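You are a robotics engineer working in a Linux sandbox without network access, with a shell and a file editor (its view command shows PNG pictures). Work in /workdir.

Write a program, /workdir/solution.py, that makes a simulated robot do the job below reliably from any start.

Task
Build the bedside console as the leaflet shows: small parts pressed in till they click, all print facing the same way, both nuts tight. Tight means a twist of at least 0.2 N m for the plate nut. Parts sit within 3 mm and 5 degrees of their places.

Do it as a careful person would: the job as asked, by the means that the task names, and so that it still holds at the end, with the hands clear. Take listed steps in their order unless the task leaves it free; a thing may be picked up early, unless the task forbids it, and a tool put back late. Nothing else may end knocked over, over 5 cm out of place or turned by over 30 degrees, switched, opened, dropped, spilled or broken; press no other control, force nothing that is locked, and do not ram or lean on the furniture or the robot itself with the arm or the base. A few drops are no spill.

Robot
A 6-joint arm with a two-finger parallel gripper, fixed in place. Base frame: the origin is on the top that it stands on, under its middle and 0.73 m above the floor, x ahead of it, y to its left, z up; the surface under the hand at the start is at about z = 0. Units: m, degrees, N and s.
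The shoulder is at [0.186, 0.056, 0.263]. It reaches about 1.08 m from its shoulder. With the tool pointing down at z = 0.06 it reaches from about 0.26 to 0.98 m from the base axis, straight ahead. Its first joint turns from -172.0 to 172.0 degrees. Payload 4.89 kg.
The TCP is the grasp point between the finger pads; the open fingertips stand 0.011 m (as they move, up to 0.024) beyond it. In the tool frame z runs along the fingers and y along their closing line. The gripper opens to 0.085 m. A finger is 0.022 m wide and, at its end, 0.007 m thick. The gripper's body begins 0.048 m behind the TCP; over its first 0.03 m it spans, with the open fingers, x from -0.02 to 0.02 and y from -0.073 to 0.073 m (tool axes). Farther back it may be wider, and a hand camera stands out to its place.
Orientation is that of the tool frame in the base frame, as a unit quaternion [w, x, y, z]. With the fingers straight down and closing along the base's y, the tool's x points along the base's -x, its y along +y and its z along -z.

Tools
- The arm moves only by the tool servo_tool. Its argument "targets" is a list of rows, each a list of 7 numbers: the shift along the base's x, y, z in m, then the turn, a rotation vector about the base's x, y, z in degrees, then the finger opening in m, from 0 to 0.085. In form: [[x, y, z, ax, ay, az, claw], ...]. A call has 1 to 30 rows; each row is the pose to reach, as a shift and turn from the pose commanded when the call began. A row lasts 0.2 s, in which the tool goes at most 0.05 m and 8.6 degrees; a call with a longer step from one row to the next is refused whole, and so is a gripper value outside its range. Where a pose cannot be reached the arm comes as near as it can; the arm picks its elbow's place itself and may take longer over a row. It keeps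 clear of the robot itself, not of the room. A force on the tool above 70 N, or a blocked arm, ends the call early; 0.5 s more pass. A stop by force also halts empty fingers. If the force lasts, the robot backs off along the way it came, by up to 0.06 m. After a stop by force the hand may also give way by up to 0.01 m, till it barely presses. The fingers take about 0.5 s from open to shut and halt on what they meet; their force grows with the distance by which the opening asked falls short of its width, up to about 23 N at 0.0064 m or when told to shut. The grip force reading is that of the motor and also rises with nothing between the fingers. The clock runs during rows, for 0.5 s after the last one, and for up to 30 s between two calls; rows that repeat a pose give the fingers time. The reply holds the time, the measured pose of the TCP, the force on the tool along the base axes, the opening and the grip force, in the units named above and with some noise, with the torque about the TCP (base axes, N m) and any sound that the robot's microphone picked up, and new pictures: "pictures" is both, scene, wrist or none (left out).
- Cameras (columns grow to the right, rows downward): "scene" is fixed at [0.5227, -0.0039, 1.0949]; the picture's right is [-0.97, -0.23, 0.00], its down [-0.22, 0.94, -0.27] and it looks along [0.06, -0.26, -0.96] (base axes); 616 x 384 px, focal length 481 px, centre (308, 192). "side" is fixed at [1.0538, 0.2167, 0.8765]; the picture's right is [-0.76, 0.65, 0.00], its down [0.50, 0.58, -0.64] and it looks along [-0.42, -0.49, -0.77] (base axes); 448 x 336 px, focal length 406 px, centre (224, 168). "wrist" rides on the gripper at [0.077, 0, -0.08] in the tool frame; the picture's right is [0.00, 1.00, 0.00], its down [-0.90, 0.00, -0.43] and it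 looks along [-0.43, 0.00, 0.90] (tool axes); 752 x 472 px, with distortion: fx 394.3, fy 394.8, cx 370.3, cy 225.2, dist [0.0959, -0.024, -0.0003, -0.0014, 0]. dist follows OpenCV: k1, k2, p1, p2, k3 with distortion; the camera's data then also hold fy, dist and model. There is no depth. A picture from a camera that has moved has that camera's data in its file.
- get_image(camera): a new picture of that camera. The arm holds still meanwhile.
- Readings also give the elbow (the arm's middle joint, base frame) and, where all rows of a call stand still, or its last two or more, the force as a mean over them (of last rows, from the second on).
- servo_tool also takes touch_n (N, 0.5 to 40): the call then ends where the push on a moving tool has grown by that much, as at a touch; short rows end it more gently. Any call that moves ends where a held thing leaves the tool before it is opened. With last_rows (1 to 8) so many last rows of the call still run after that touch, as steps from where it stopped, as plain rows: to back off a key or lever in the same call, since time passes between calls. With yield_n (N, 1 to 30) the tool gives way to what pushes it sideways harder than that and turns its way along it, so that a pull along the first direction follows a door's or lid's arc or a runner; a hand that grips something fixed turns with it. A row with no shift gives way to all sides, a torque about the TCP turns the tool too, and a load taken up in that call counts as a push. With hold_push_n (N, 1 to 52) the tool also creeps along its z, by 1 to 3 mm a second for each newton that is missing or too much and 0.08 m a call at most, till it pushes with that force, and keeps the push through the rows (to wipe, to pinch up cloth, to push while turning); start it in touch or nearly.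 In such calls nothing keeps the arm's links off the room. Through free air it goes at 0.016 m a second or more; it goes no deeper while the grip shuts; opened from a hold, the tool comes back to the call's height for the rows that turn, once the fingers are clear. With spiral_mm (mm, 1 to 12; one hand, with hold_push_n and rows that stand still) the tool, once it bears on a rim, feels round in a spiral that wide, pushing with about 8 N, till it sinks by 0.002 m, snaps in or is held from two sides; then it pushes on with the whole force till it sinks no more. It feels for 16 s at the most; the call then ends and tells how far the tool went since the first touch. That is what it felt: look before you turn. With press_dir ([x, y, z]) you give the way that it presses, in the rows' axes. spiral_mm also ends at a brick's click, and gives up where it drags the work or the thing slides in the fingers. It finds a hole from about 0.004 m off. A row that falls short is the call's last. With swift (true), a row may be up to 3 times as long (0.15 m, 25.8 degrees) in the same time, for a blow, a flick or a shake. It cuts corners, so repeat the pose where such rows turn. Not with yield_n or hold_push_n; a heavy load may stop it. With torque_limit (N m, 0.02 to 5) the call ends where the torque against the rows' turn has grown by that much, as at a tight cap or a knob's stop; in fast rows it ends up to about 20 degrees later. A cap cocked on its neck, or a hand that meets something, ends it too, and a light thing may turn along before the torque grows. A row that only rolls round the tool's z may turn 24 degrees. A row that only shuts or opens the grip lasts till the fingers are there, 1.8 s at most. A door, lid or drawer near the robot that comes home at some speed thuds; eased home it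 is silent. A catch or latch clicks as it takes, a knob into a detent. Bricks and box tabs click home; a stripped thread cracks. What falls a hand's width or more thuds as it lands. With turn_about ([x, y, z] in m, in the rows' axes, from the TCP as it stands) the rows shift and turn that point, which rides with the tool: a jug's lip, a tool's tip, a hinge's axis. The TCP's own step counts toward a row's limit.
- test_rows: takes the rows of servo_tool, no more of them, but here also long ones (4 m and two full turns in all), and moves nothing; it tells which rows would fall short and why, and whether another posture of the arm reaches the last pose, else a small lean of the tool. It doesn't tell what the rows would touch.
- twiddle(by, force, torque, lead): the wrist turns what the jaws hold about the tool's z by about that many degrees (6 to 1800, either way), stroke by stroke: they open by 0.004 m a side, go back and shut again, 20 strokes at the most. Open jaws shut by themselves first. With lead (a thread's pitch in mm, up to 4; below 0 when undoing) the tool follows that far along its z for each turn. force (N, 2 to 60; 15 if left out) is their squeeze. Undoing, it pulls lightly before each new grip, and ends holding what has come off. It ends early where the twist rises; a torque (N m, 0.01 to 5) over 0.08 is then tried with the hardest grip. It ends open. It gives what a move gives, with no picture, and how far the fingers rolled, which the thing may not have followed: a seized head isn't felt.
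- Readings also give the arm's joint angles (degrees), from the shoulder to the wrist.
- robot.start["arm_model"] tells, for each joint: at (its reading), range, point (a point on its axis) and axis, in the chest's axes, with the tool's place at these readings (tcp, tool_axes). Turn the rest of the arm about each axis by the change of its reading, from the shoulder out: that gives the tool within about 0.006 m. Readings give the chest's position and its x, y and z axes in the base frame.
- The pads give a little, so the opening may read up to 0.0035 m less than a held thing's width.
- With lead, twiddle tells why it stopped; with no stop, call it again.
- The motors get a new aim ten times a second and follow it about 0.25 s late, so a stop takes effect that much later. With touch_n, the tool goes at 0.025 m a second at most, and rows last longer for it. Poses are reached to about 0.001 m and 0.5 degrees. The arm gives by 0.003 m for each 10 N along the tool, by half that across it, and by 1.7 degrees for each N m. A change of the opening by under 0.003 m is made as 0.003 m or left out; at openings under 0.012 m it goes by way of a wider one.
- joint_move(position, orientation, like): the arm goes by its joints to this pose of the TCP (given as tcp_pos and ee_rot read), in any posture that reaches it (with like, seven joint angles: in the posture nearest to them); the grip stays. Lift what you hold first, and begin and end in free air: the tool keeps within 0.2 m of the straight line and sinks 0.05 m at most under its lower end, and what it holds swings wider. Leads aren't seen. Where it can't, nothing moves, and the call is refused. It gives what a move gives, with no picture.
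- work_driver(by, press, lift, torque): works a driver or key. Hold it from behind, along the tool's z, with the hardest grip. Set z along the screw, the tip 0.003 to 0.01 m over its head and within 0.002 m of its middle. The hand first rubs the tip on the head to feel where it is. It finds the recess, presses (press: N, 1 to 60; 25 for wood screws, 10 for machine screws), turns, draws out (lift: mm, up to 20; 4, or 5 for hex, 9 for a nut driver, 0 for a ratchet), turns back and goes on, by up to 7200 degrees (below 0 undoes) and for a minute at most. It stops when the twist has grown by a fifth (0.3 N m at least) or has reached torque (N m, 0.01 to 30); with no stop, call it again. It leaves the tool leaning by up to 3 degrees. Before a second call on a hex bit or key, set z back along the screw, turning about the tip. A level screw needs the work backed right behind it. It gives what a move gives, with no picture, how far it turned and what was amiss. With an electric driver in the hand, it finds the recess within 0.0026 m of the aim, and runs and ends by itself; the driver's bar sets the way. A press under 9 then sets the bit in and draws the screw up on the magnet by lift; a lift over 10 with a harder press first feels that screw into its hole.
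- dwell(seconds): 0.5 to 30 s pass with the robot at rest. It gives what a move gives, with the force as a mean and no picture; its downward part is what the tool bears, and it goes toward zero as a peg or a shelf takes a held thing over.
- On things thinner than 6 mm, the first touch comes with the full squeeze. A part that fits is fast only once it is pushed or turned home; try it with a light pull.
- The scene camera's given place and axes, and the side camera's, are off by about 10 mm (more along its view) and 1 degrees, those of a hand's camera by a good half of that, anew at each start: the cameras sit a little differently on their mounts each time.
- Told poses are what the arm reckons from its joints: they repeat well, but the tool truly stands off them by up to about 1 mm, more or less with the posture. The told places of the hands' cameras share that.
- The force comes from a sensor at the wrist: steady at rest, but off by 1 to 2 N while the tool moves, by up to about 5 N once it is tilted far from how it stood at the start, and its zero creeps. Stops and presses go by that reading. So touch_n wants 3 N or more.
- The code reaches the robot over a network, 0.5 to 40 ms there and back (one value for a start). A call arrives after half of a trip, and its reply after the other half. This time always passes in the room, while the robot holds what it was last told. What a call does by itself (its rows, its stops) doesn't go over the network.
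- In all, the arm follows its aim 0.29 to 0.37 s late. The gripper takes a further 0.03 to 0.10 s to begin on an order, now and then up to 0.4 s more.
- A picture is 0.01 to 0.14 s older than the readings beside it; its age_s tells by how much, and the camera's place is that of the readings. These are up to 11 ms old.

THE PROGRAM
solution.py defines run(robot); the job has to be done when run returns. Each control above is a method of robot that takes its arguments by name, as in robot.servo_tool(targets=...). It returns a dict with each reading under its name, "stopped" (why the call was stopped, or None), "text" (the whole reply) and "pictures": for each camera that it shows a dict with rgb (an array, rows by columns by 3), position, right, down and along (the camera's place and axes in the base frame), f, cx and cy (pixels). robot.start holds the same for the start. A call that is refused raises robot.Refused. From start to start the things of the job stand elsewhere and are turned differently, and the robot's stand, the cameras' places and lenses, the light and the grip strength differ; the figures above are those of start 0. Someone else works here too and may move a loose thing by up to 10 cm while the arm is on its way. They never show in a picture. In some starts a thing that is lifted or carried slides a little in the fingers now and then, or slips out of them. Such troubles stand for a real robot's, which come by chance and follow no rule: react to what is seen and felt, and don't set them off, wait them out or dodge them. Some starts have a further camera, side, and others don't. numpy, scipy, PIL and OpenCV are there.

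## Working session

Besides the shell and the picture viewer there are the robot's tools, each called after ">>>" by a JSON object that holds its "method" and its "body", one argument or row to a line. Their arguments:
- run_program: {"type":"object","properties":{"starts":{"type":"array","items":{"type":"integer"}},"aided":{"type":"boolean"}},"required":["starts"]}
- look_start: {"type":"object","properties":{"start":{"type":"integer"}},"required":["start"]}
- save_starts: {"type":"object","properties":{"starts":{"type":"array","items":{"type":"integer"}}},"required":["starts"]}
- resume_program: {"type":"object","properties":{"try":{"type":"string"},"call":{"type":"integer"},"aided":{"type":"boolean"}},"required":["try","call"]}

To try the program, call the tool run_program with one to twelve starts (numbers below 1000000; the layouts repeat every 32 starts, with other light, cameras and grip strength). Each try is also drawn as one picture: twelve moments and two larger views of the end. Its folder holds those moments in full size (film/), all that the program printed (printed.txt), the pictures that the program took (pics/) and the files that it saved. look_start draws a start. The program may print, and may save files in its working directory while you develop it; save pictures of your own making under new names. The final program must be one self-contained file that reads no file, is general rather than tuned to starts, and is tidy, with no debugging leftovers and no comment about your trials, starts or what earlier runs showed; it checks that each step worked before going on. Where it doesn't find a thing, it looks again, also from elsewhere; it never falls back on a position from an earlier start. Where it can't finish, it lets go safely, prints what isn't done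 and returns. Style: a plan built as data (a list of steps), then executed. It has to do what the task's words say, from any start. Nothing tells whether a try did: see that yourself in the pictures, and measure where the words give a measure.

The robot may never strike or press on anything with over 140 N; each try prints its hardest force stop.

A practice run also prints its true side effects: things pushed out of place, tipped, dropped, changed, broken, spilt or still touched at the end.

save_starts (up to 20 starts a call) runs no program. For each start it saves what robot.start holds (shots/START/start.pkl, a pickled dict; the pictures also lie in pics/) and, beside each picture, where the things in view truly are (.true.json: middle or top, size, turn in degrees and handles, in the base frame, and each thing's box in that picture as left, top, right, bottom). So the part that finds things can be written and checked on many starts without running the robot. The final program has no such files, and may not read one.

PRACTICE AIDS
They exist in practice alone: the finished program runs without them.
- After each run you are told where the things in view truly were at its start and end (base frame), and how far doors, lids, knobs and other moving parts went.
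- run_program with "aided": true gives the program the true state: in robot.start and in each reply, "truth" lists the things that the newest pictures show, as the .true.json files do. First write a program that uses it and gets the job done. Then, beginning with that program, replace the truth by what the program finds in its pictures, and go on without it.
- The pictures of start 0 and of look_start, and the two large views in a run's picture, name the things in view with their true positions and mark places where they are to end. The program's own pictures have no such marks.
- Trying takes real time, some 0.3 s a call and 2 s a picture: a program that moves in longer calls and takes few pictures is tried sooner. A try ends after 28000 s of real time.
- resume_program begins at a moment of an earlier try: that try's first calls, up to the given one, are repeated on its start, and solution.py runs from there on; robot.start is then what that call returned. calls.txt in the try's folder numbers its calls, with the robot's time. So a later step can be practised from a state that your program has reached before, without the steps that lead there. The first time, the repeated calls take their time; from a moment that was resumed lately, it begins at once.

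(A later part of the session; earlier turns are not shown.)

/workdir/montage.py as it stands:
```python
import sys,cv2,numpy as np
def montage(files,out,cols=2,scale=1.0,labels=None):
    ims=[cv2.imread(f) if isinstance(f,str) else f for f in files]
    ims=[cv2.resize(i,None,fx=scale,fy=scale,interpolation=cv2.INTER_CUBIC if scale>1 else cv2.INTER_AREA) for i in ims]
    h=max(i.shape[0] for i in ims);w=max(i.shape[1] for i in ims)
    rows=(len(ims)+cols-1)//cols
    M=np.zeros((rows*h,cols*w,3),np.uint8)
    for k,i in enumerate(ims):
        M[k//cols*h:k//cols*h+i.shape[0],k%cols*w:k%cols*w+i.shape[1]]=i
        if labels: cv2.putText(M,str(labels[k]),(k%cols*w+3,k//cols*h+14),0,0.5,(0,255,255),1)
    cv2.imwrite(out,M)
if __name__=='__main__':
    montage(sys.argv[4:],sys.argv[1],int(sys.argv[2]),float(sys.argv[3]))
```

```bash
cd /workdir; python3 - <<'E'
import pickle,cv2,numpy as np
from montage import montage
o=pickle.load(open('runs/005_start0/out.pkl','rb'))
g=lambda r:(255*(r['pictures']['wrist']['rgb'][:,:,::-1]/255.)**0.7).astype(np.uint8)
ims=[g(r)[20:280,240:520] for r in o[10:26]]+[g(o[29])[20:280,240:520]]
montage(ims,'tmp/m1.png',6,1.15)
montage([g(r)[::-1,::-1] for r in o[30:33]]+[g(r) for r in o[26:29]],'tmp/m2.png',2,1.1)
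print(o[-1]['text'])
E
```

```text
clock: 95.4
tcp_pos: [0.465, -0.5587, 0.2838]
ee_rot: [0.149, 0.716, 0.668, -0.139]
contact_force: [-0.1, -0.5, -0.5]
mean force: [-0.31, -0.25, -0.22]
torque: [0.06, -0.01, -0.01]
grip_width: 0.0851
grasp_force: 0.1
joint angles: [-61.4, 22.3, 0.0, 96.0, 139.1, 101.0, 30.5]
elbow: [0.1431, -0.138, 0.656]
joints allow a turn about the tool's z of: [140.0, -200.0]
chest position: [0.0, -0.0, 0.2629]
chest axes: [[1.0, 0.0, 0.0], [0.0, 1.0, 0.0], [0.0, 0.0, 1.0]]
```

View /workdir/tmp/m1.png

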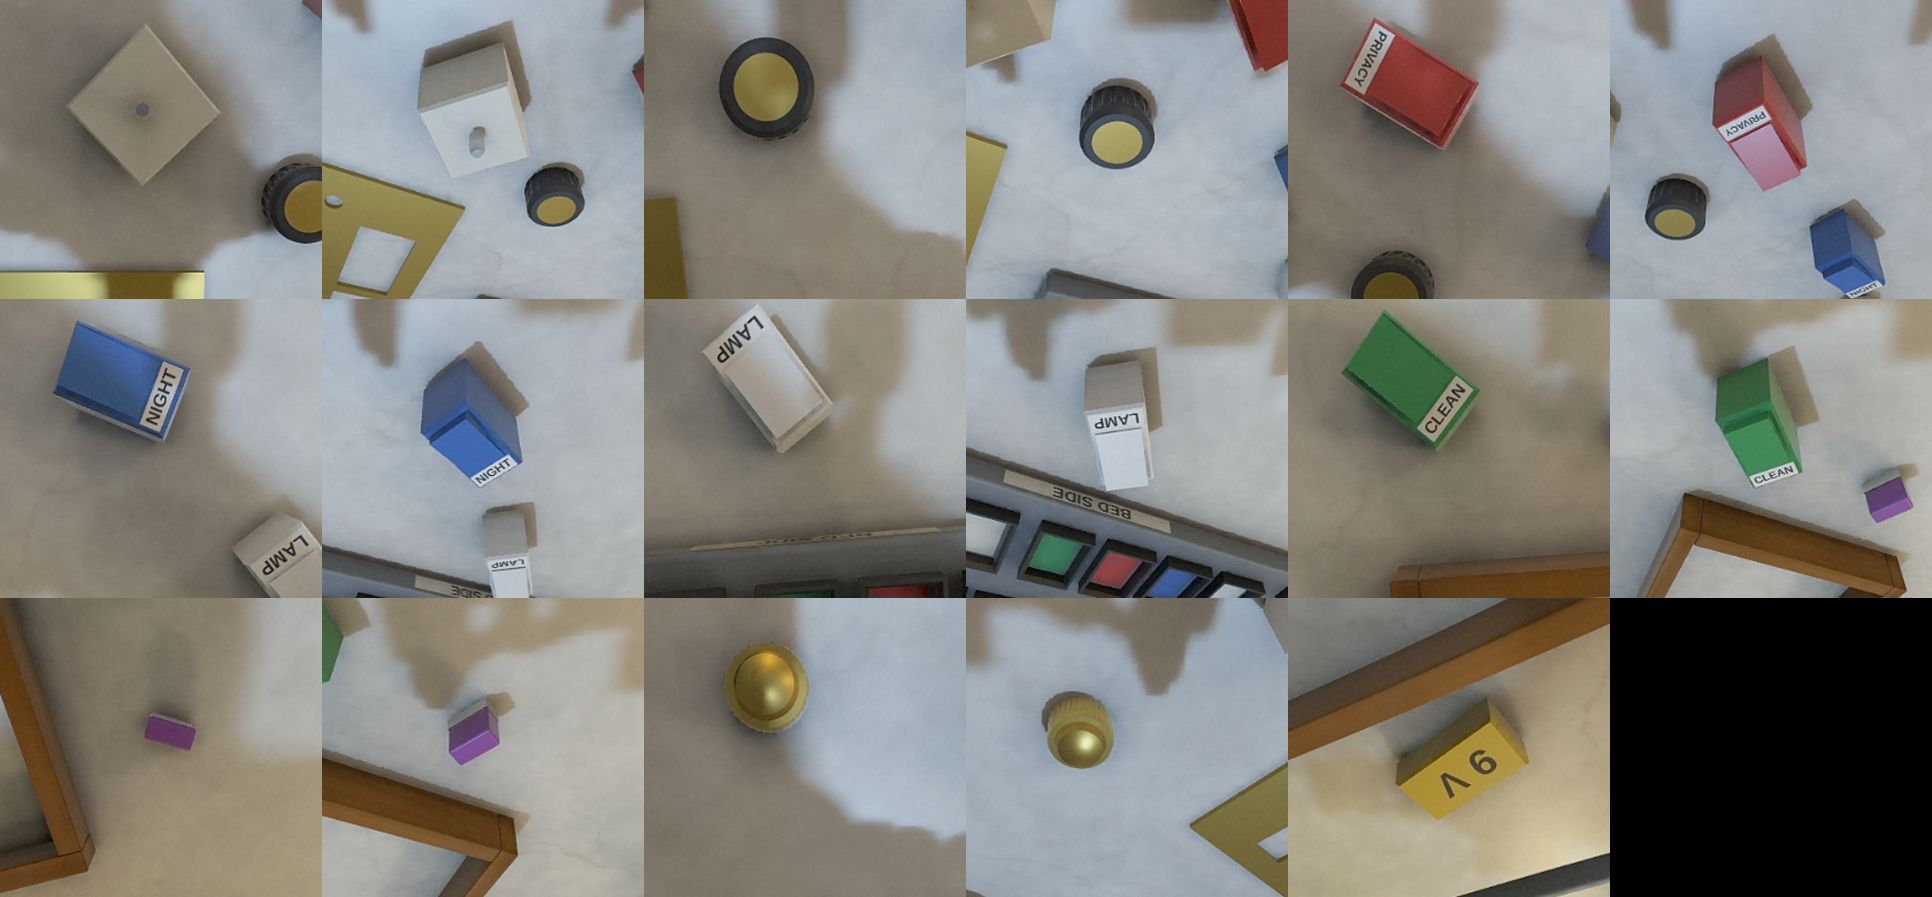

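View /workdir/tmp/m2.png

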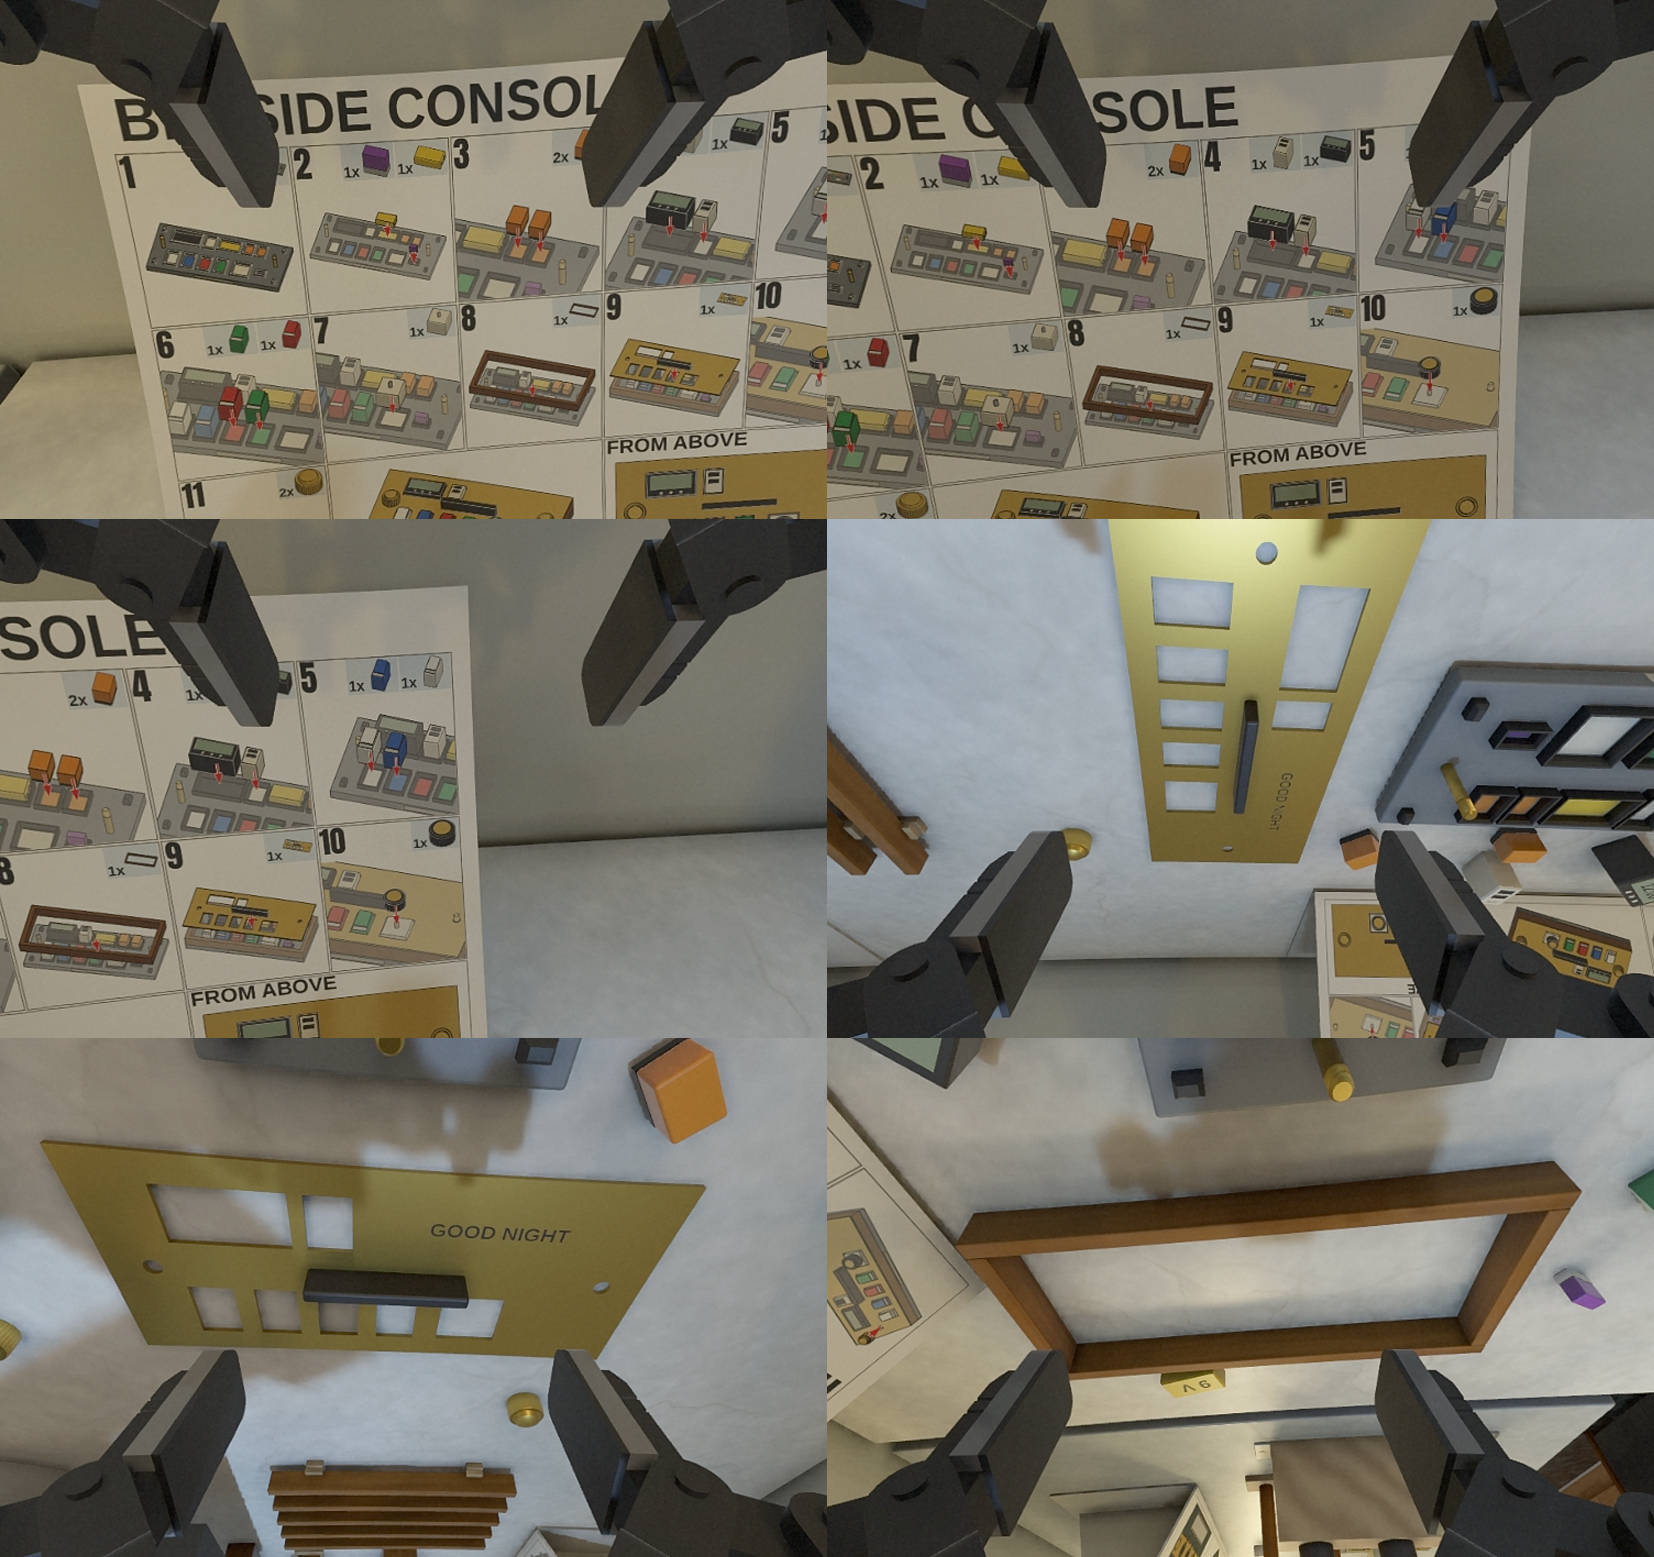

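```bash
cd /workdir; cat > v0.py <<'E'
import numpy as np, cv2, pickle
from scipy.spatial.transform import Rotation as Rot
def project(pic,P,cal=np.zeros(6)):
    R=np.array([pic['right'],pic['down'],pic['along']]); R=Rot.from_matrix(R).as_matrix()
    q=(P-pic['position'])@R.T
    q=(q-cal[:3])@Rot.from_rotvec(cal[3:6]).as_matrix()
    x=q[...,0]/q[...,2]; y=q[...,1]/q[...,2]
    k1,k2,p1,p2,k3=pic.get('dist',np.zeros(5)); r2=x*x+y*y; k=1+r2*(k1+r2*(k2+r2*k3))
    return np.stack([pic['f']*(x*k+2*p1*x*y+p2*(r2+2*x*x))+pic['cx'],pic.get('fy',pic['f'])*(y*k+p1*(r2+2*y*y)+2*p2*x*y)+pic['cy']],-1)
def place(pose,P):
    c,s=np.cos(pose[2]),np.sin(pose[2]); P=np.asarray(P,float)
    return np.stack([pose[0]+c*P[...,0]-s*P[...,1],pose[1]+s*P[...,0]+c*P[...,1],P[...,2]],-1)
def rectify(pic,pose,z,hx,hy,res,cal=np.zeros(6)):
    X,Y=np.meshgrid(np.arange(-hx,hx+1e-9,res),np.arange(hy,-hy-1e-9,-res))
    uv=project(pic,place(pose,np.stack([X,Y,0*X+z],-1)),cal).astype(np.float32)
    return cv2.remap(pic['rgb'],uv[...,0],uv[...,1],cv2.INTER_CUBIC)
def gam(i): return (255*(i[:,:,::-1]/255.)**0.6).astype(np.uint8)
E
python3 - <<'E'
from v0 import *
from montage import montage
o=pickle.load(open('runs/005_start0/out.pkl','rb'))
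ims=[]
for k in (0,7):
    im=gam(rectify(o[k]['pictures']['wrist'],[0.598,-0.325,np.pi],0.012,0.17,0.085,0.0002))
    for x in range(-16,17,2): cv2.putText(im,str(x*10),(int((x*0.01+0.17)/0.0002)-10,20),0,0.5,(0,255,255),1); cv2.line(im,(round((x*0.01+0.17)/0.0002),25),(round((x*0.01+0.17)/0.0002),50),(0,255,255))
    ims.append(im)
montage(ims,'tmp/m1.png',1,1)
o4=pickle.load(open('runs/004_start0/out.pkl','rb'))
montage([gam(o[2]['pictures']['wrist']['rgb'][100:330,130:630]),gam(o[4]['pictures']['wrist']['rgb'][20:330,200:560]),gam(o4[12]['pictures']['wrist']['rgb'][120:350,130:630])],'tmp/m2.png',1,2.2)
E
```

```text
(no output)
```

View /workdir/tmp/m1.png

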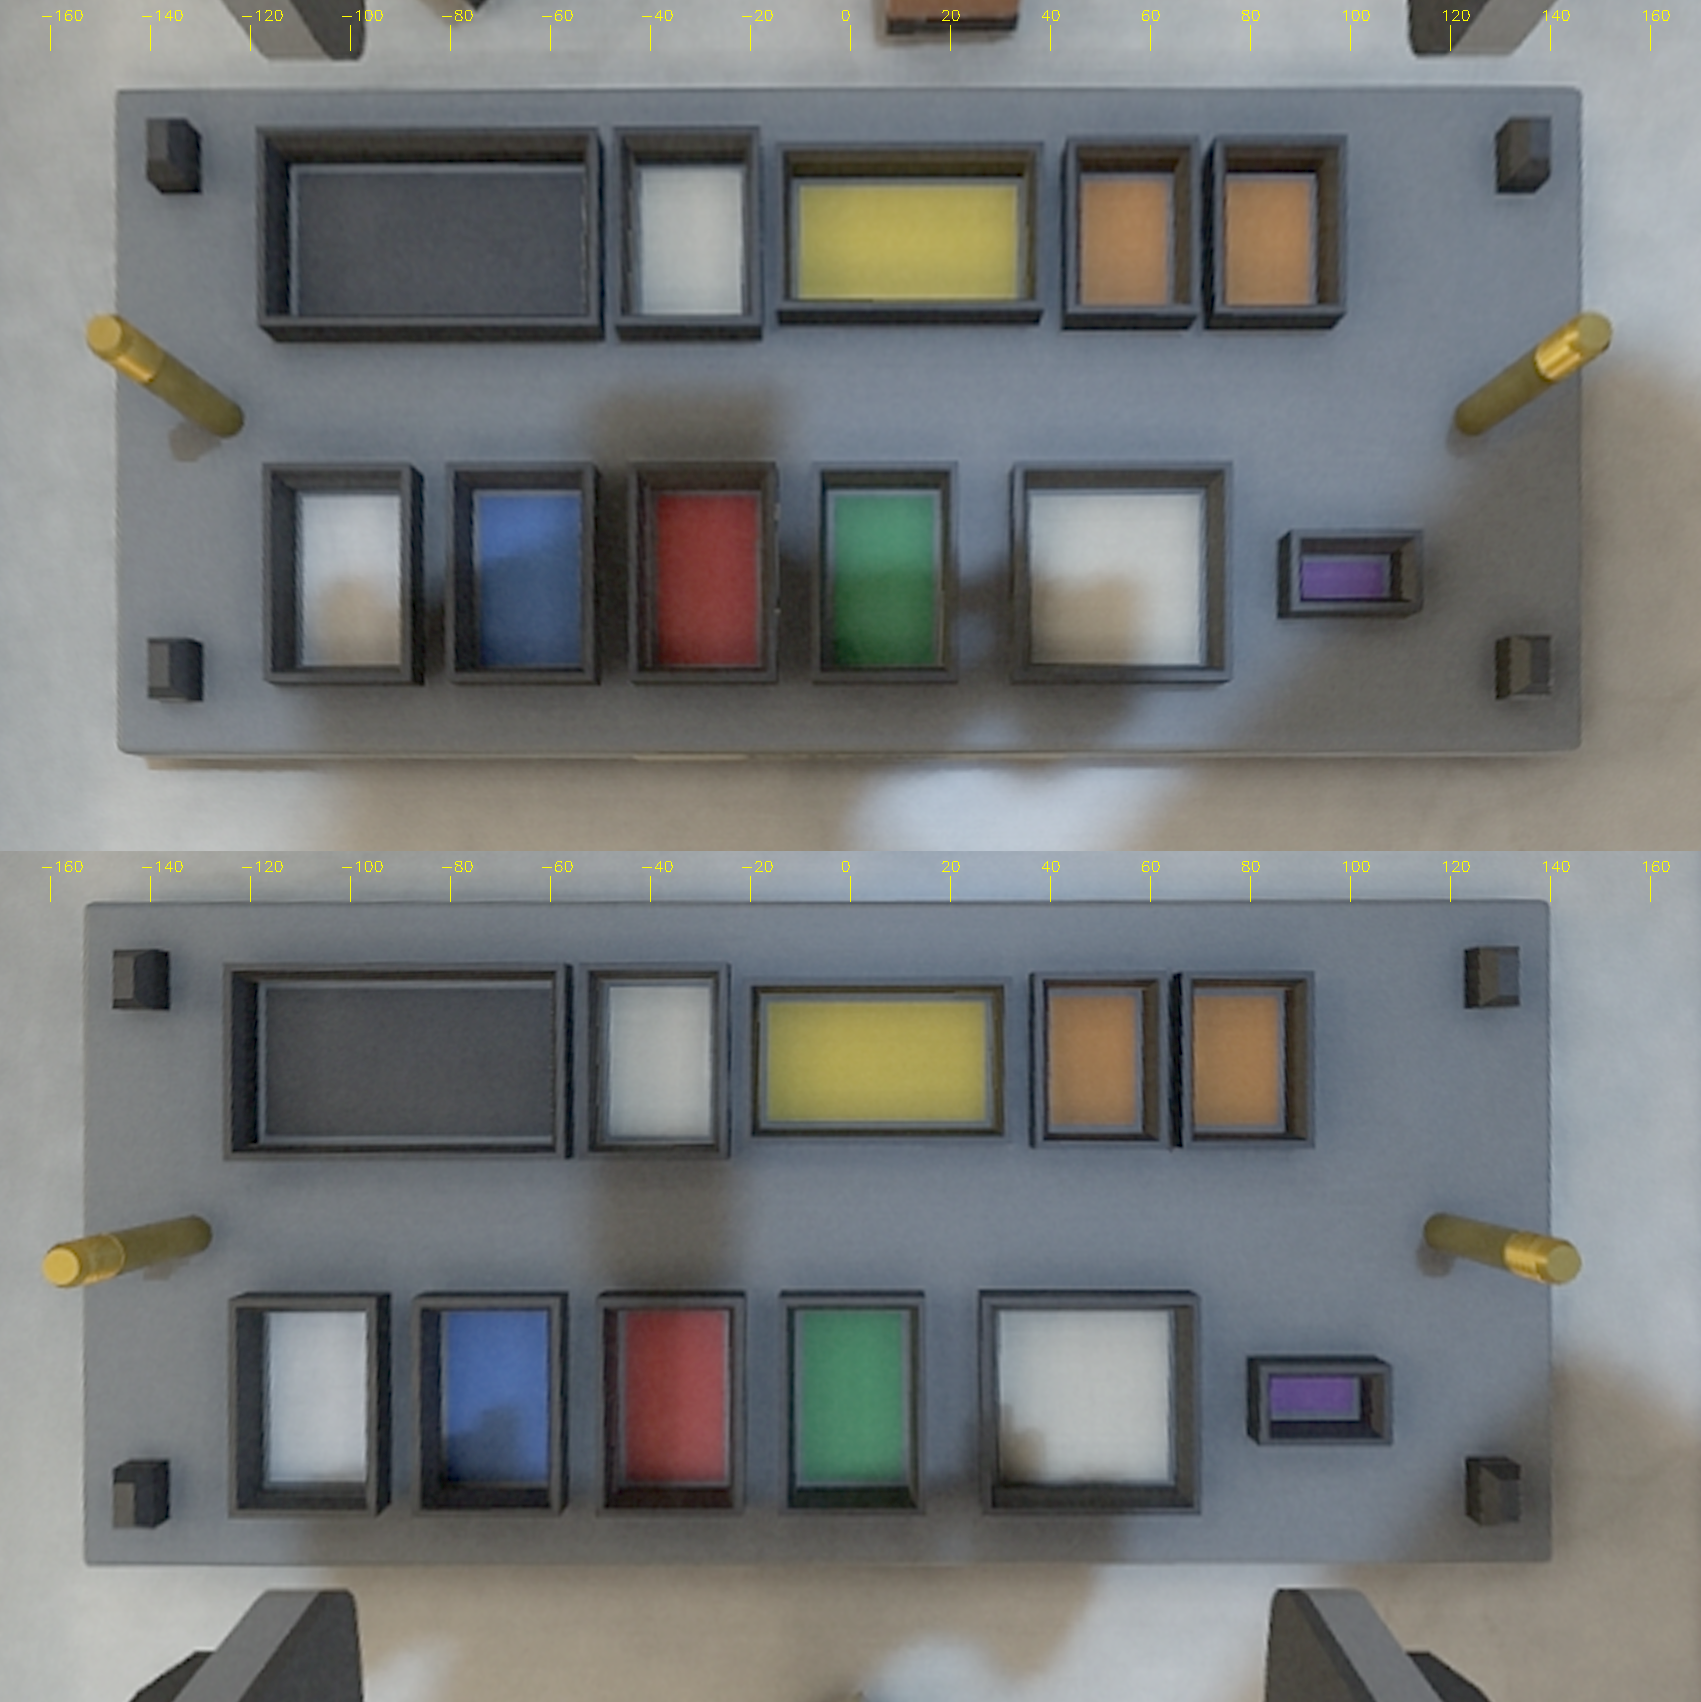

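View /workdir/tmp/m2.png

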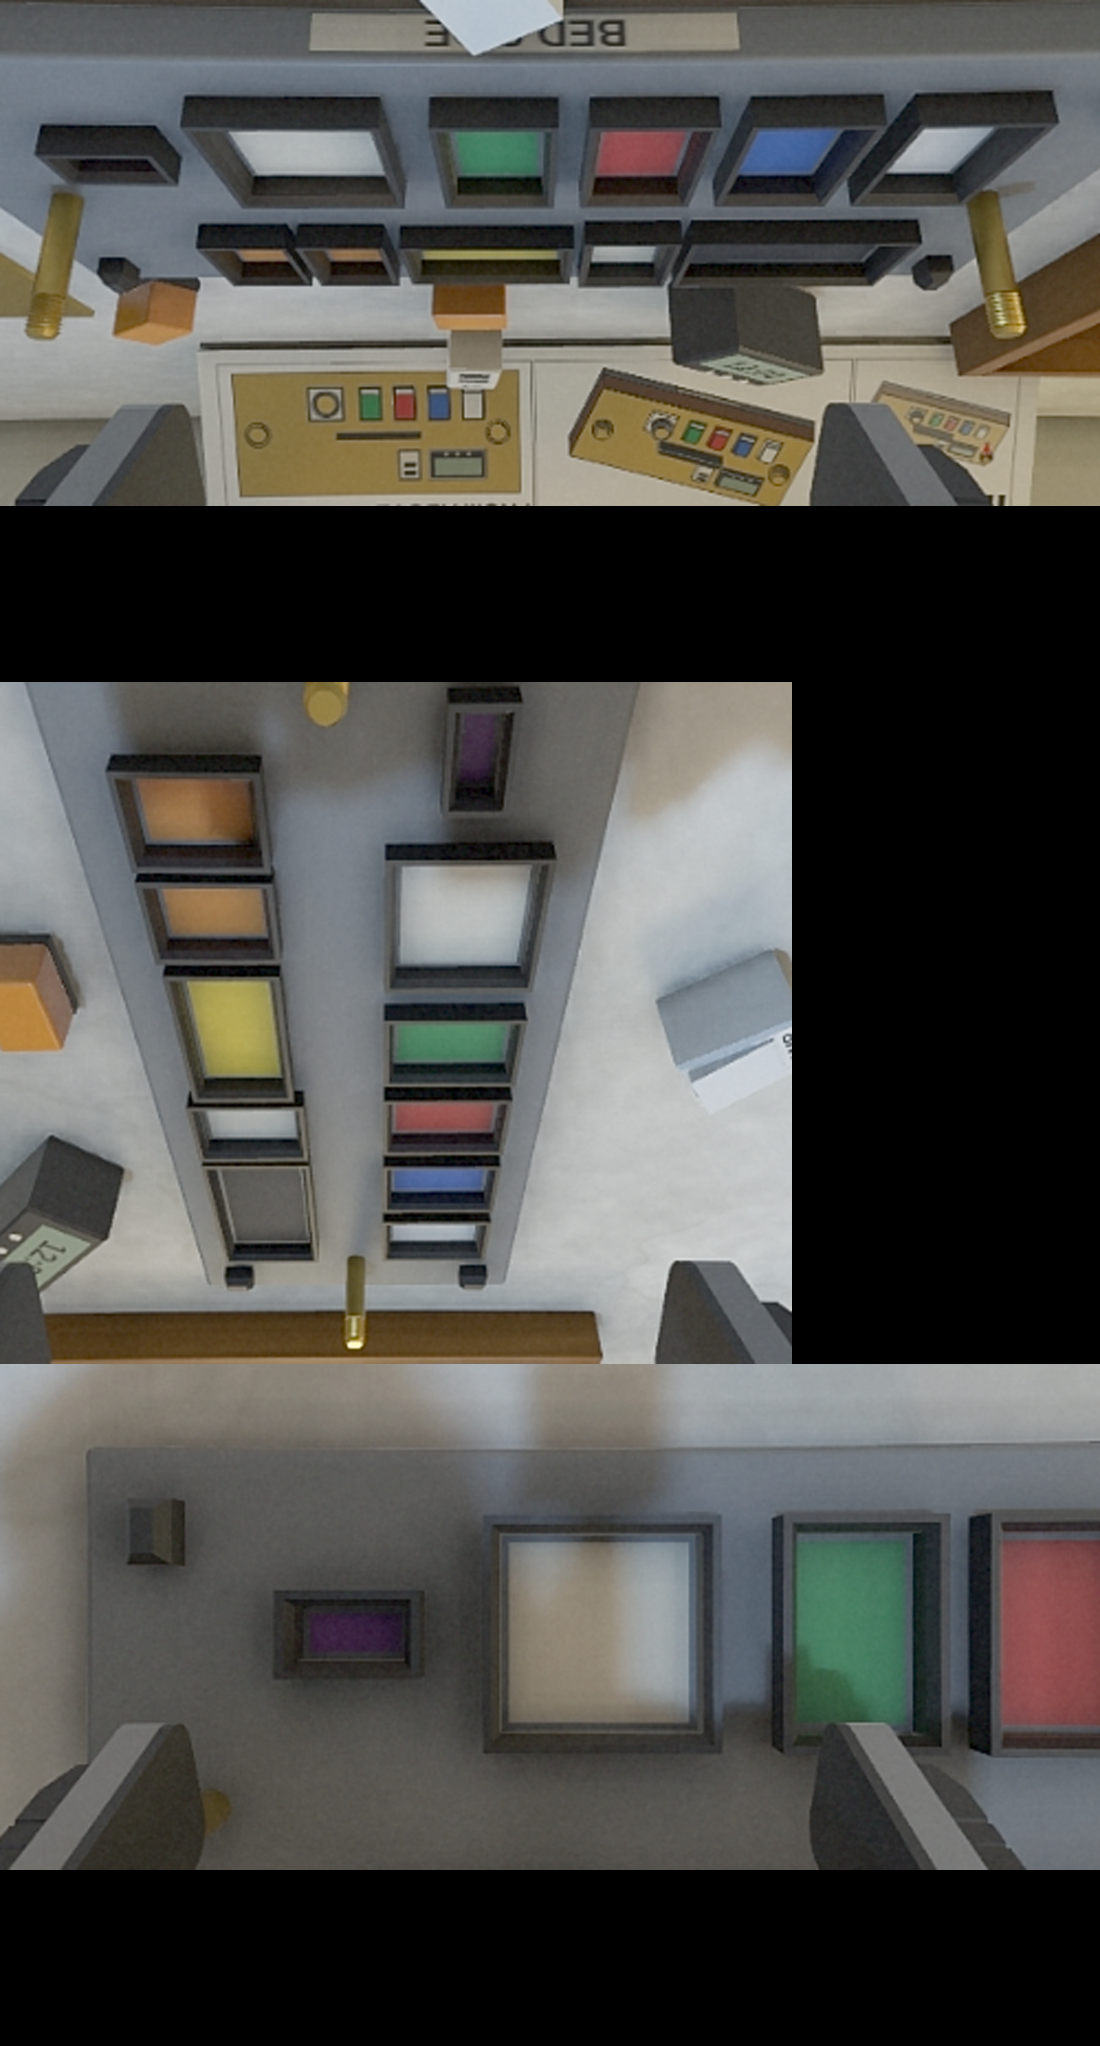

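```bash
cd /workdir; cat > fitgeo.py <<'E'
from v0 import *
from montage import montage
from scipy.optimize import least_squares
import sys
o=pickle.load(open('runs/005_start0/out.pkl','rb'))[:10]
o4=pickle.load(open('runs/004_start0/out.pkl','rb'))
o=o+[o4[k] for k in (8,9,10,11,12)]
pics=[r['pictures']['wrist'] for r in o]
S={'clock':(60,32,-84,34),'chg':(22,32,-33,34),'bat':(46,26,12,34),'r1':(19,28,56,34),'r2':(19,28,85,34),'w':(22,36,-103,-32),'b':(22,36,-66,-32),'r':(22,36,-29,-32),'g':(22,36,7,-32),'d':(36,36,54,-32),'f':(19,9,100,-32)}
W=np.array([v[:2] for v in S.values()])*1e-3; C0=np.array([v[2:] for v in S.values()])*1e-3
def rect(c,h,z,n):
    out=[]
    for ax in (0,1):
        for sg in (-1,1):
            for u in np.linspace(-0.75,0.75,n):
                p=np.array([c[0],c[1],z]); p[ax]+=sg*h[ax]; p[1-ax]+=u*h[1-ax]
                N=np.zeros(3);N[ax]=sg; out.append(np.r_[p,N])
    return np.array(out)
def model(g):
    hx,hy,zb,zs,t,ins,t2=g[:7]; C=g[7:].reshape(-1,2)
    E=[np.c_[rect((0,0),(hx,hy),zb,14),np.zeros(56)]]; B=[]
    for c,w in zip(C,W):
        E+=[np.c_[rect(c,w/2+t2,zb,4),np.ones(16)],np.c_[rect(c,w/2+t,zs,4),2*np.ones(16)],np.c_[rect(c,w/2-ins,zb,4),3*np.ones(16)]]
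    return np.vstack(E)
def visible(E,g,eye):
    zb,zs,t=g[2:5]; C=g[7:].reshape(-1,2)
    P,N,K=E[:,:3],E[:,3:6],E[:,6]; d=eye-P; d/=d[:,2:]; face=(d*N).sum(1)
    ok=np.where(K==1,face>0.12,np.where(K==3,face>-0.0012/(zs-zb),face<0.0))
    ok|=(K==3)&(face<0)
    ok&=~((K==3)&(face>0.12))
    for z in np.linspace(zb,zs,5)[1:]:
        q=P+d*(z-P[:,2:]); a=np.abs(q[:,None,:2]-C)-W/2; m=a.max(2)
        hit=((m>0.0003)&(m<t+0.0003)).any(1)&(z>P[:,2]+0.003)
        ok&=~hit
    q=P+d*(zb-P[:,2:]); m=(np.abs(q[:,None,:2]-C)-W/2).max(2)
    ok&=~((K==2)&(np.sort(m,1)[:,0]<t+0.001)&(face<-0.2))
    return ok
def match(pic,P,N,pol,reach,cal):
    img=pic.setdefault('lg',np.sqrt(pic['rgb'].astype(np.float32)))
    T=np.cross(N,[0,0,1]); uv=project(pic,P,cal); t=project(pic,P+1e-3*T,cal)-uv; t/=np.linalg.norm(t,axis=1)[:,None]
    n=np.c_[-t[:,1],t[:,0]]; n*=np.sign(((project(pic,P+1e-3*N,cal)-uv)*n).sum(1))[:,None]
    s=np.arange(-reach-1,reach+1.01,0.5)
    prof=0
    for w in (-2,-1,0,1,2):
        G=(uv[:,None]+s[None,:,None]*n[:,None]+w*t[:,None]).astype(np.float32)
        prof=prof+cv2.remap(img,G[...,0],G[...,1],cv2.INTER_CUBIC)/5
    d=prof[:,2:]-prof[:,:-2]; gm=np.linalg.norm(d,axis=2); gm*=(d.sum(2)*pol[:,None]>0)|(pol[:,None]==0); s=s[1:-1]
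    pk=(gm[:,1:-1]>=gm[:,2:])&(gm[:,1:-1]>gm[:,:-2])
    sc=pk*gm[:,1:-1]*np.exp(-0.5*(s[1:-1]/reach*1.5)**2); k=sc.argmax(1)+1; i=np.arange(len(k))
    a,b,c=gm[i,k-1],gm[i,k],gm[i,k+1]; off=s[k]+0.25*(a-c)/(a-2*b+c-1e-9)
    fing=(uv[:,1]>275)&(np.abs(uv[:,0]-358)>130)
    ok=(sc.max(1)>0.25)&(uv[:,0]>5)&(uv[:,0]<746)&(uv[:,1]>5)&(uv[:,1]<466)&~fing
    return uv+off[:,None]*n,n,ok
g=np.r_[0.150,0.068,0.008,0.017,0.0035,0.0012,0.0035,C0.ravel()*1.02]
pose=np.array([0.6015,-0.325,np.pi]); cal=np.zeros(6)
# per-view coarse shift
ref=cv2.cvtColor(rectify(pics[0],[0.598,-0.325,np.pi],0.012,0.115,0.055,0.001),cv2.COLOR_RGB2LAB).astype(np.float32); ref[...,0]*=0.2
obs=[]
for p in pics[:11]:
    im=cv2.cvtColor(rectify(p,[0.598,-0.325,np.pi],0.012,0.135,0.075,0.001),cv2.COLOR_RGB2LAB).astype(np.float32); im[...,0]*=0.2
    r=cv2.matchTemplate(im,ref,cv2.TM_CCOEFF_NORMED); y,x=np.unravel_index(r.argmax(),r.shape); print(x-20,20-y,r.max())
    P=np.c_[C0+np.array([x-20,20-y])*1e-3,np.full(11,0.012)]; obs.append(project(p,place([0.598,-0.325,np.pi],P)))
f=lambda x:np.r_[np.concatenate([(project(p,place(x[:3],np.c_[C0*1.02,np.full(11,x[9])]),x[3:9])-u).ravel() for p,u in zip(pics,obs)]),x[3:6]/0.005,x[6:9]/0.01]
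x=least_squares(f,np.r_[pose,cal,0.008],loss='soft_l1').x; print(x.round(4)); pose,cal=x[:3],x[3:9]; g[2]=x[9]; g[3]=x[9]+0.009
V=np.zeros((len(pics),6))
for it,reach in enumerate((7,5,4,3,3,2,2,2)):
    E=model(g); M=[]
    for p,v in zip(pics,V):
        c,s=np.cos(pose[2]),np.sin(pose[2]); e=p['position']-np.r_[pose[:2],0]; eye=np.array([c*e[0]+s*e[1],-s*e[0]+c*e[1],e[2]])
        idx=np.where(visible(E,g,eye))[0]; K=E[idx,6]
        u,n,ok=match(p,place(pose,E[idx,:3]),place([0,0,pose[2]],E[idx,3:6]),np.where(K==3,0,1),reach,cal+v); M.append((idx[ok],u[ok],n[ok]))
    J=np.stack([(model(g+1e-3*np.eye(len(g))[k])-E)[:,:3]*1e3 for k in range(len(g))],-1)
    free=it>=4
    def f(x,sep=False):
        P=place(x[:3],E[:,:3]+J@(x[9:9+len(g)]-g)); VV=x[9+len(g):].reshape(-1,6) if free else V
        r=[((project(p,P[i],x[3:9]+v)-u)*n).sum(1) for p,(i,u,n),v in zip(pics,M,VV)]
        if sep: return r
        return np.r_[np.concatenate(r),(VV/[3e-4,3e-4,3e-4,1e-3,1e-3,1e-3]).ravel()*0.5]
    x=least_squares(f,np.r_[pose,cal,g,V.ravel() if free else []],loss='cauchy',f_scale=max(0.4,reach/5),x_scale=1e-3,max_nfev=15).x
    print(reach,[round(float(np.median(np.abs(r))),2) for r in f(x,True)])
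    pose,cal,g=x[:3],x[3:9],x[9:9+len(g)]
    if free: V=x[9+len(g):].reshape(-1,6)
np.set_printoptions(suppress=True,linewidth=150)
print(pose,np.degrees(pose[2]),cal*1e3);print((g[:7]*1e3).round(2));print(dict(zip(S,(g[7:].reshape(-1,2)*1e3).round(2).tolist())));print((V*1e3).round(2))
pickle.dump((pose,cal,g,V),open('tmp/geo.pkl','wb'))
ims=[]
for k in (0,1,3,13):
    im=cv2.resize(gam(pics[k]['rgb']),None,fx=2,fy=2,interpolation=cv2.INTER_CUBIC)
    for u in project(pics[k],place(pose,model(g)[M[k][0],:3]),cal+V[k]): cv2.circle(im,tuple(np.round(u*2+0.5).astype(int)),1,(0,255,0),-1)
    ims.append(im[100:650,250:1250])
montage(ims,'tmp/m1.png',2)
E
time python3 fitgeo.py
```

```text
0 0 0.9999937
0 1 0.8543267
0 3 0.63946337
0 4 0.8766217
-2 6 0.8070017
1 6 0.82717866
-3 7 0.9020525
-6 6 0.92858934
-6 5 0.7902085
-8 4 0.87761414
0 0 0.941403
[ 6.0110e-01 -3.2790e-01  3.1433e+00  2.7000e-03  5.3000e-03 -7.4000e-03
  9.0000e-04  1.6000e-03 -1.3000e-03  1.6600e-02]
7 [0.74, 0.46, 0.75, 0.46, 0.47, 0.98, 0.81, 0.67, 0.55, 0.48, 0.46, 0.93, 0.99, 1.25, 1.65]
5 [0.3, 0.39, 0.49, 0.38, 0.26, 0.29, 0.25, 0.3, 0.33, 0.2, 0.29, 0.47, 0.47, 0.46, 0.46]
4 [0.23, 0.4, 0.42, 0.39, 0.23, 0.24, 0.2, 0.25, 0.28, 0.13, 0.25, 0.44, 0.4, 0.24, 0.5]
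3 [0.23, 0.38, 0.34, 0.36, 0.21, 0.22, 0.16, 0.23, 0.25, 0.1, 0.21, 0.41, 0.34, 0.19, 0.34]
3 [0.15, 0.25, 0.32, 0.2, 0.18, 0.19, 0.11, 0.13, 0.2, 0.06, 0.14, 0.17, 0.25, 0.22, 0.28]
2 [0.12, 0.17, 0.22, 0.16, 0.12, 0.18, 0.09, 0.12, 0.15, 0.05, 0.12, 0.14, 0.22, 0.16, 0.2]
2 [0.12, 0.16, 0.23, 0.14, 0.13, 0.18, 0.09, 0.11, 0.15, 0.05, 0.11, 0.14, 0.21, 0.16, 0.19]
2 [0.12, 0.15, 0.23, 0.15, 0.12, 0.18, 0.09, 0.11, 0.14, 0.05, 0.11, 0.14, 0.21, 0.16, 0.19]
[ 0.60132908 -0.32971534  3.14139639] 179.98875465727943 [ 3.19879654  5.47132944 -5.55469997  1.81208578 -0.74187054  1.96313726]
[149.14  67.52  14.81  23.25   1.84  -0.66   3.29]
{'clock': [-82.91, 35.01], 'chg': [-31.88, 34.97], 'bat': [12.05, 35.0], 'r1': [55.99, 35.0], 'r2': [84.98, 34.99], 'w': [-100.88, -33.0], 'b': [-64.87, -32.99], 'r': [-28.91, -32.99], 'g': [7.08, -32.97], 'd': [54.0, -32.98], 'f': [99.99, -32.98]}
[[-0.06 -0.27 -0.06  0.05 -0.03 -0.13]
 [-0.17  0.11 -0.36  1.41 -0.29 -0.81]
 [-0.04 -0.03 -0.71  0.82 -0.58 -1.54]
 [-0.45 -0.23  0.2   0.01  0.64 -0.04]
 [ 0.04  0.11  0.11  1.29  0.47 -0.16]
 [-0.    0.05 -0.15  0.43 -0.02 -0.16]
 [-0.09 -0.1   0.07 -0.07  0.67  0.13]
 [ 0.09 -0.01  0.09 -0.31  0.79  0.21]
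 [-0.05  0.03 -0.08  0.32  0.12  0.22]
 [ 0.13  0.05 -0.03 -0.48  0.09  0.08]
 [ 0.06  0.1  -0.08  0.   -0.04 -0.13]
 [ 0.36  0.03  0.09  0.04 -0.9  -0.3 ]
 [-0.   -0.04  0.05 -0.61 -0.46  0.41]
 [-0.05  0.09  0.02 -0.49  0.03  0.33]
 [ 0.29 -0.16  0.02 -0.59 -1.67  1.11]]
real	0m14.661s
user	0m22.622s
sys	0m0.214s
```

View /workdir/tmp/m1.png

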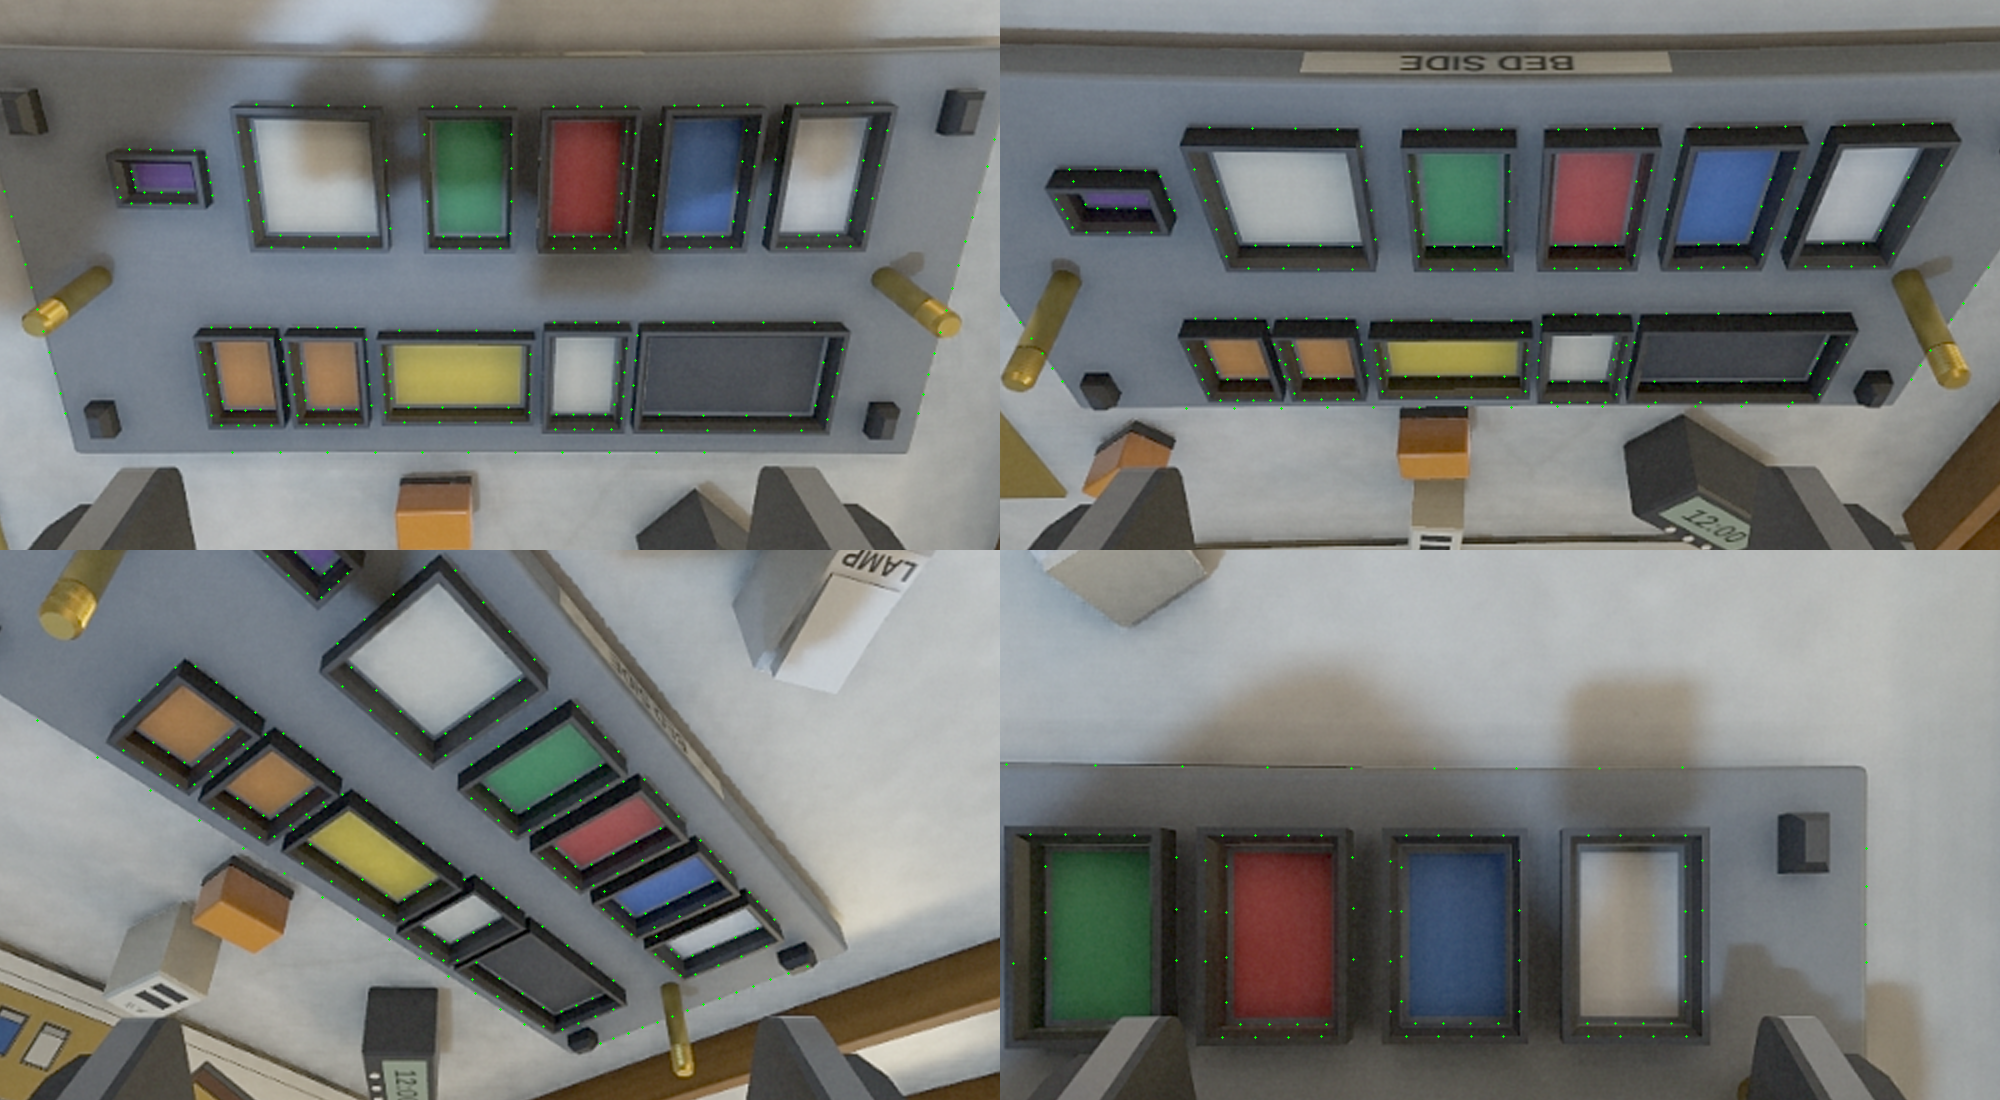

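```bash
cd /workdir; cat > lib1.py <<'E'
import numpy as np, cv2, pickle
from scipy.spatial.transform import Rotation as Rot
DOWN=Rot.from_quat([0,1,0,0])
def rot_of(r):
    w,x,y,z=r['ee_rot']; return Rot.from_quat([x,y,z,w])
def Rz(a): return Rot.from_euler('z',a,degrees=True)
def tl(yaw,t=0): return Rz(yaw)*Rot.from_euler('y',-t,degrees=True)*DOWN
SKIP=('chest','elbow','joints allow','joint angles','truth')
def brief(r): return ' | '.join(l for l in r['text'].split('\n') if not l.startswith(SKIP))
OUT=[]
class Arm:
    def __init__(s,robot):
        s.r=robot; s.last=robot.start; s.sync(); s.g=min(s.last['grip_width'],0.085)
    def sync(s): s.p=np.array(s.last['tcp_pos']); s.R=rot_of(s.last)
    def move(s,p=None,R=None,g=None,step=0.045,astep=8,hold=0,tag=None,**kw):
        p=s.p if p is None else np.array(p,float); R=s.R if R is None else R; g=s.g if g is None else g
        d=p-s.p; rv=(R*s.R.inv()).as_rotvec(degrees=True)
        n=max(1,int(np.ceil(max(np.linalg.norm(d)/step,np.linalg.norm(rv)/astep))))
        if n+hold>30:
            s.move(s.p+d/2,Rot.from_rotvec(rv/2,degrees=True)*s.R,g,step,astep); return s.move(p,R,g,step,astep,hold,tag,**kw)
        rows=[[*map(float,d*k/n),*map(float,rv*k/n),float(g)] for k in list(range(1,n+1))+[n]*hold]
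        s.last=s.r.servo_tool(targets=rows,**kw); s.g=g
        if s.last['stopped'] or 'hold_push_n' in kw: s.sync()
        else: s.p=p; s.R=R
        if tag or s.last['stopped']: print(tag,'CMD',p.round(4),brief(s.last))
        if 'pictures' in kw: s.last['tag']=tag; OUT.append(s.last)
        return s.last
    def to(s,p,yaw,g=None,**kw):
        y0=np.degrees(np.arctan2(*(-s.R.apply([1,0,0]))[1::-1])); az=np.degrees(np.arctan2(s.p[1],s.p[0]))-15
        y0=az+(y0-az+180)%360-180
        if abs(yaw-y0)>150: s.move((s.p+p)/2,tl((yaw+y0)/2),g)
        return s.move(p,tl(yaw),g,**kw)
def tip(w): return 0.024-(0.057-np.sqrt(0.057**2-(w/2-0.006)**2))
E
cat > body.py <<'E'
CH=np.array([0.6013,-0.3297]); 
def run(robot):
    a=Arm(robot)
    T=robot.start['truth']; T=T['things'] if isinstance(T,dict) else T
    print(T[0])
    a.to(np.array([0.68,-0.1,0.1]),0)
    for g in (0.085,0.07,0.055,0.04,0.025,0.012,0.0):
        a.move([0.68,-0.1,0.035],g=g,hold=4,tag='up',pictures='wrist')
        a.move([0.68,-0.1,0.0],step=0.002,touch_n=4,tag='touch%g'%g)
        a.move(hold=2,tag='still')
    a.move([0.68,-0.1,0.1])
    for name,S,grip,dy in (('fuse',(100,-33),0.011,0.009),('red switch',(-29,-33),0.014,0.036),('relay',(56,35),0.011,0.028),('dimmer module',(54,-33),0.014,0.036)):
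        t=[t for t in T if t['name']==name][0]; c=np.array(t['centre'][:2]); yaw=t['yaw']; k=0
        while not -130<yaw<=50: yaw=(yaw+180+180)%360-180; k=1
        z=grip+tip(dy); ty=0 if k==1 else -180
        a.to(np.r_[c,0.11],yaw,dy+0.016,pictures='wrist',tag='above')
        a.move(np.r_[c,z],step=0.02,hold=1,tag='down',pictures='wrist')
        a.move(g=0,tag='shut')
        a.move(np.r_[c,0.11],tag='lifted',pictures='wrist')
        s=CH-np.array(S)*1e-3
        a.to(np.r_[s,0.11],ty)
        a.move(np.r_[s,z+0.028],step=0.02,hold=1,tag='over',pictures='both')
        a.move(np.r_[s,z+0.010],step=0.001,touch_n=4,tag='touch')
        for n in (8,14,20,26):
            a.move(hold=6,hold_push_n=n,tag='push%d'%n)
        a.move(g=dy+0.012,hold=2,tag='open')
        a.move(np.r_[s,0.11],step=0.02,tag='up',pictures='wrist')
    pickle.dump(OUT,open('out.pkl','wb'))
E
cat lib1.py body.py > solution.py
```

```text
(no output)
```

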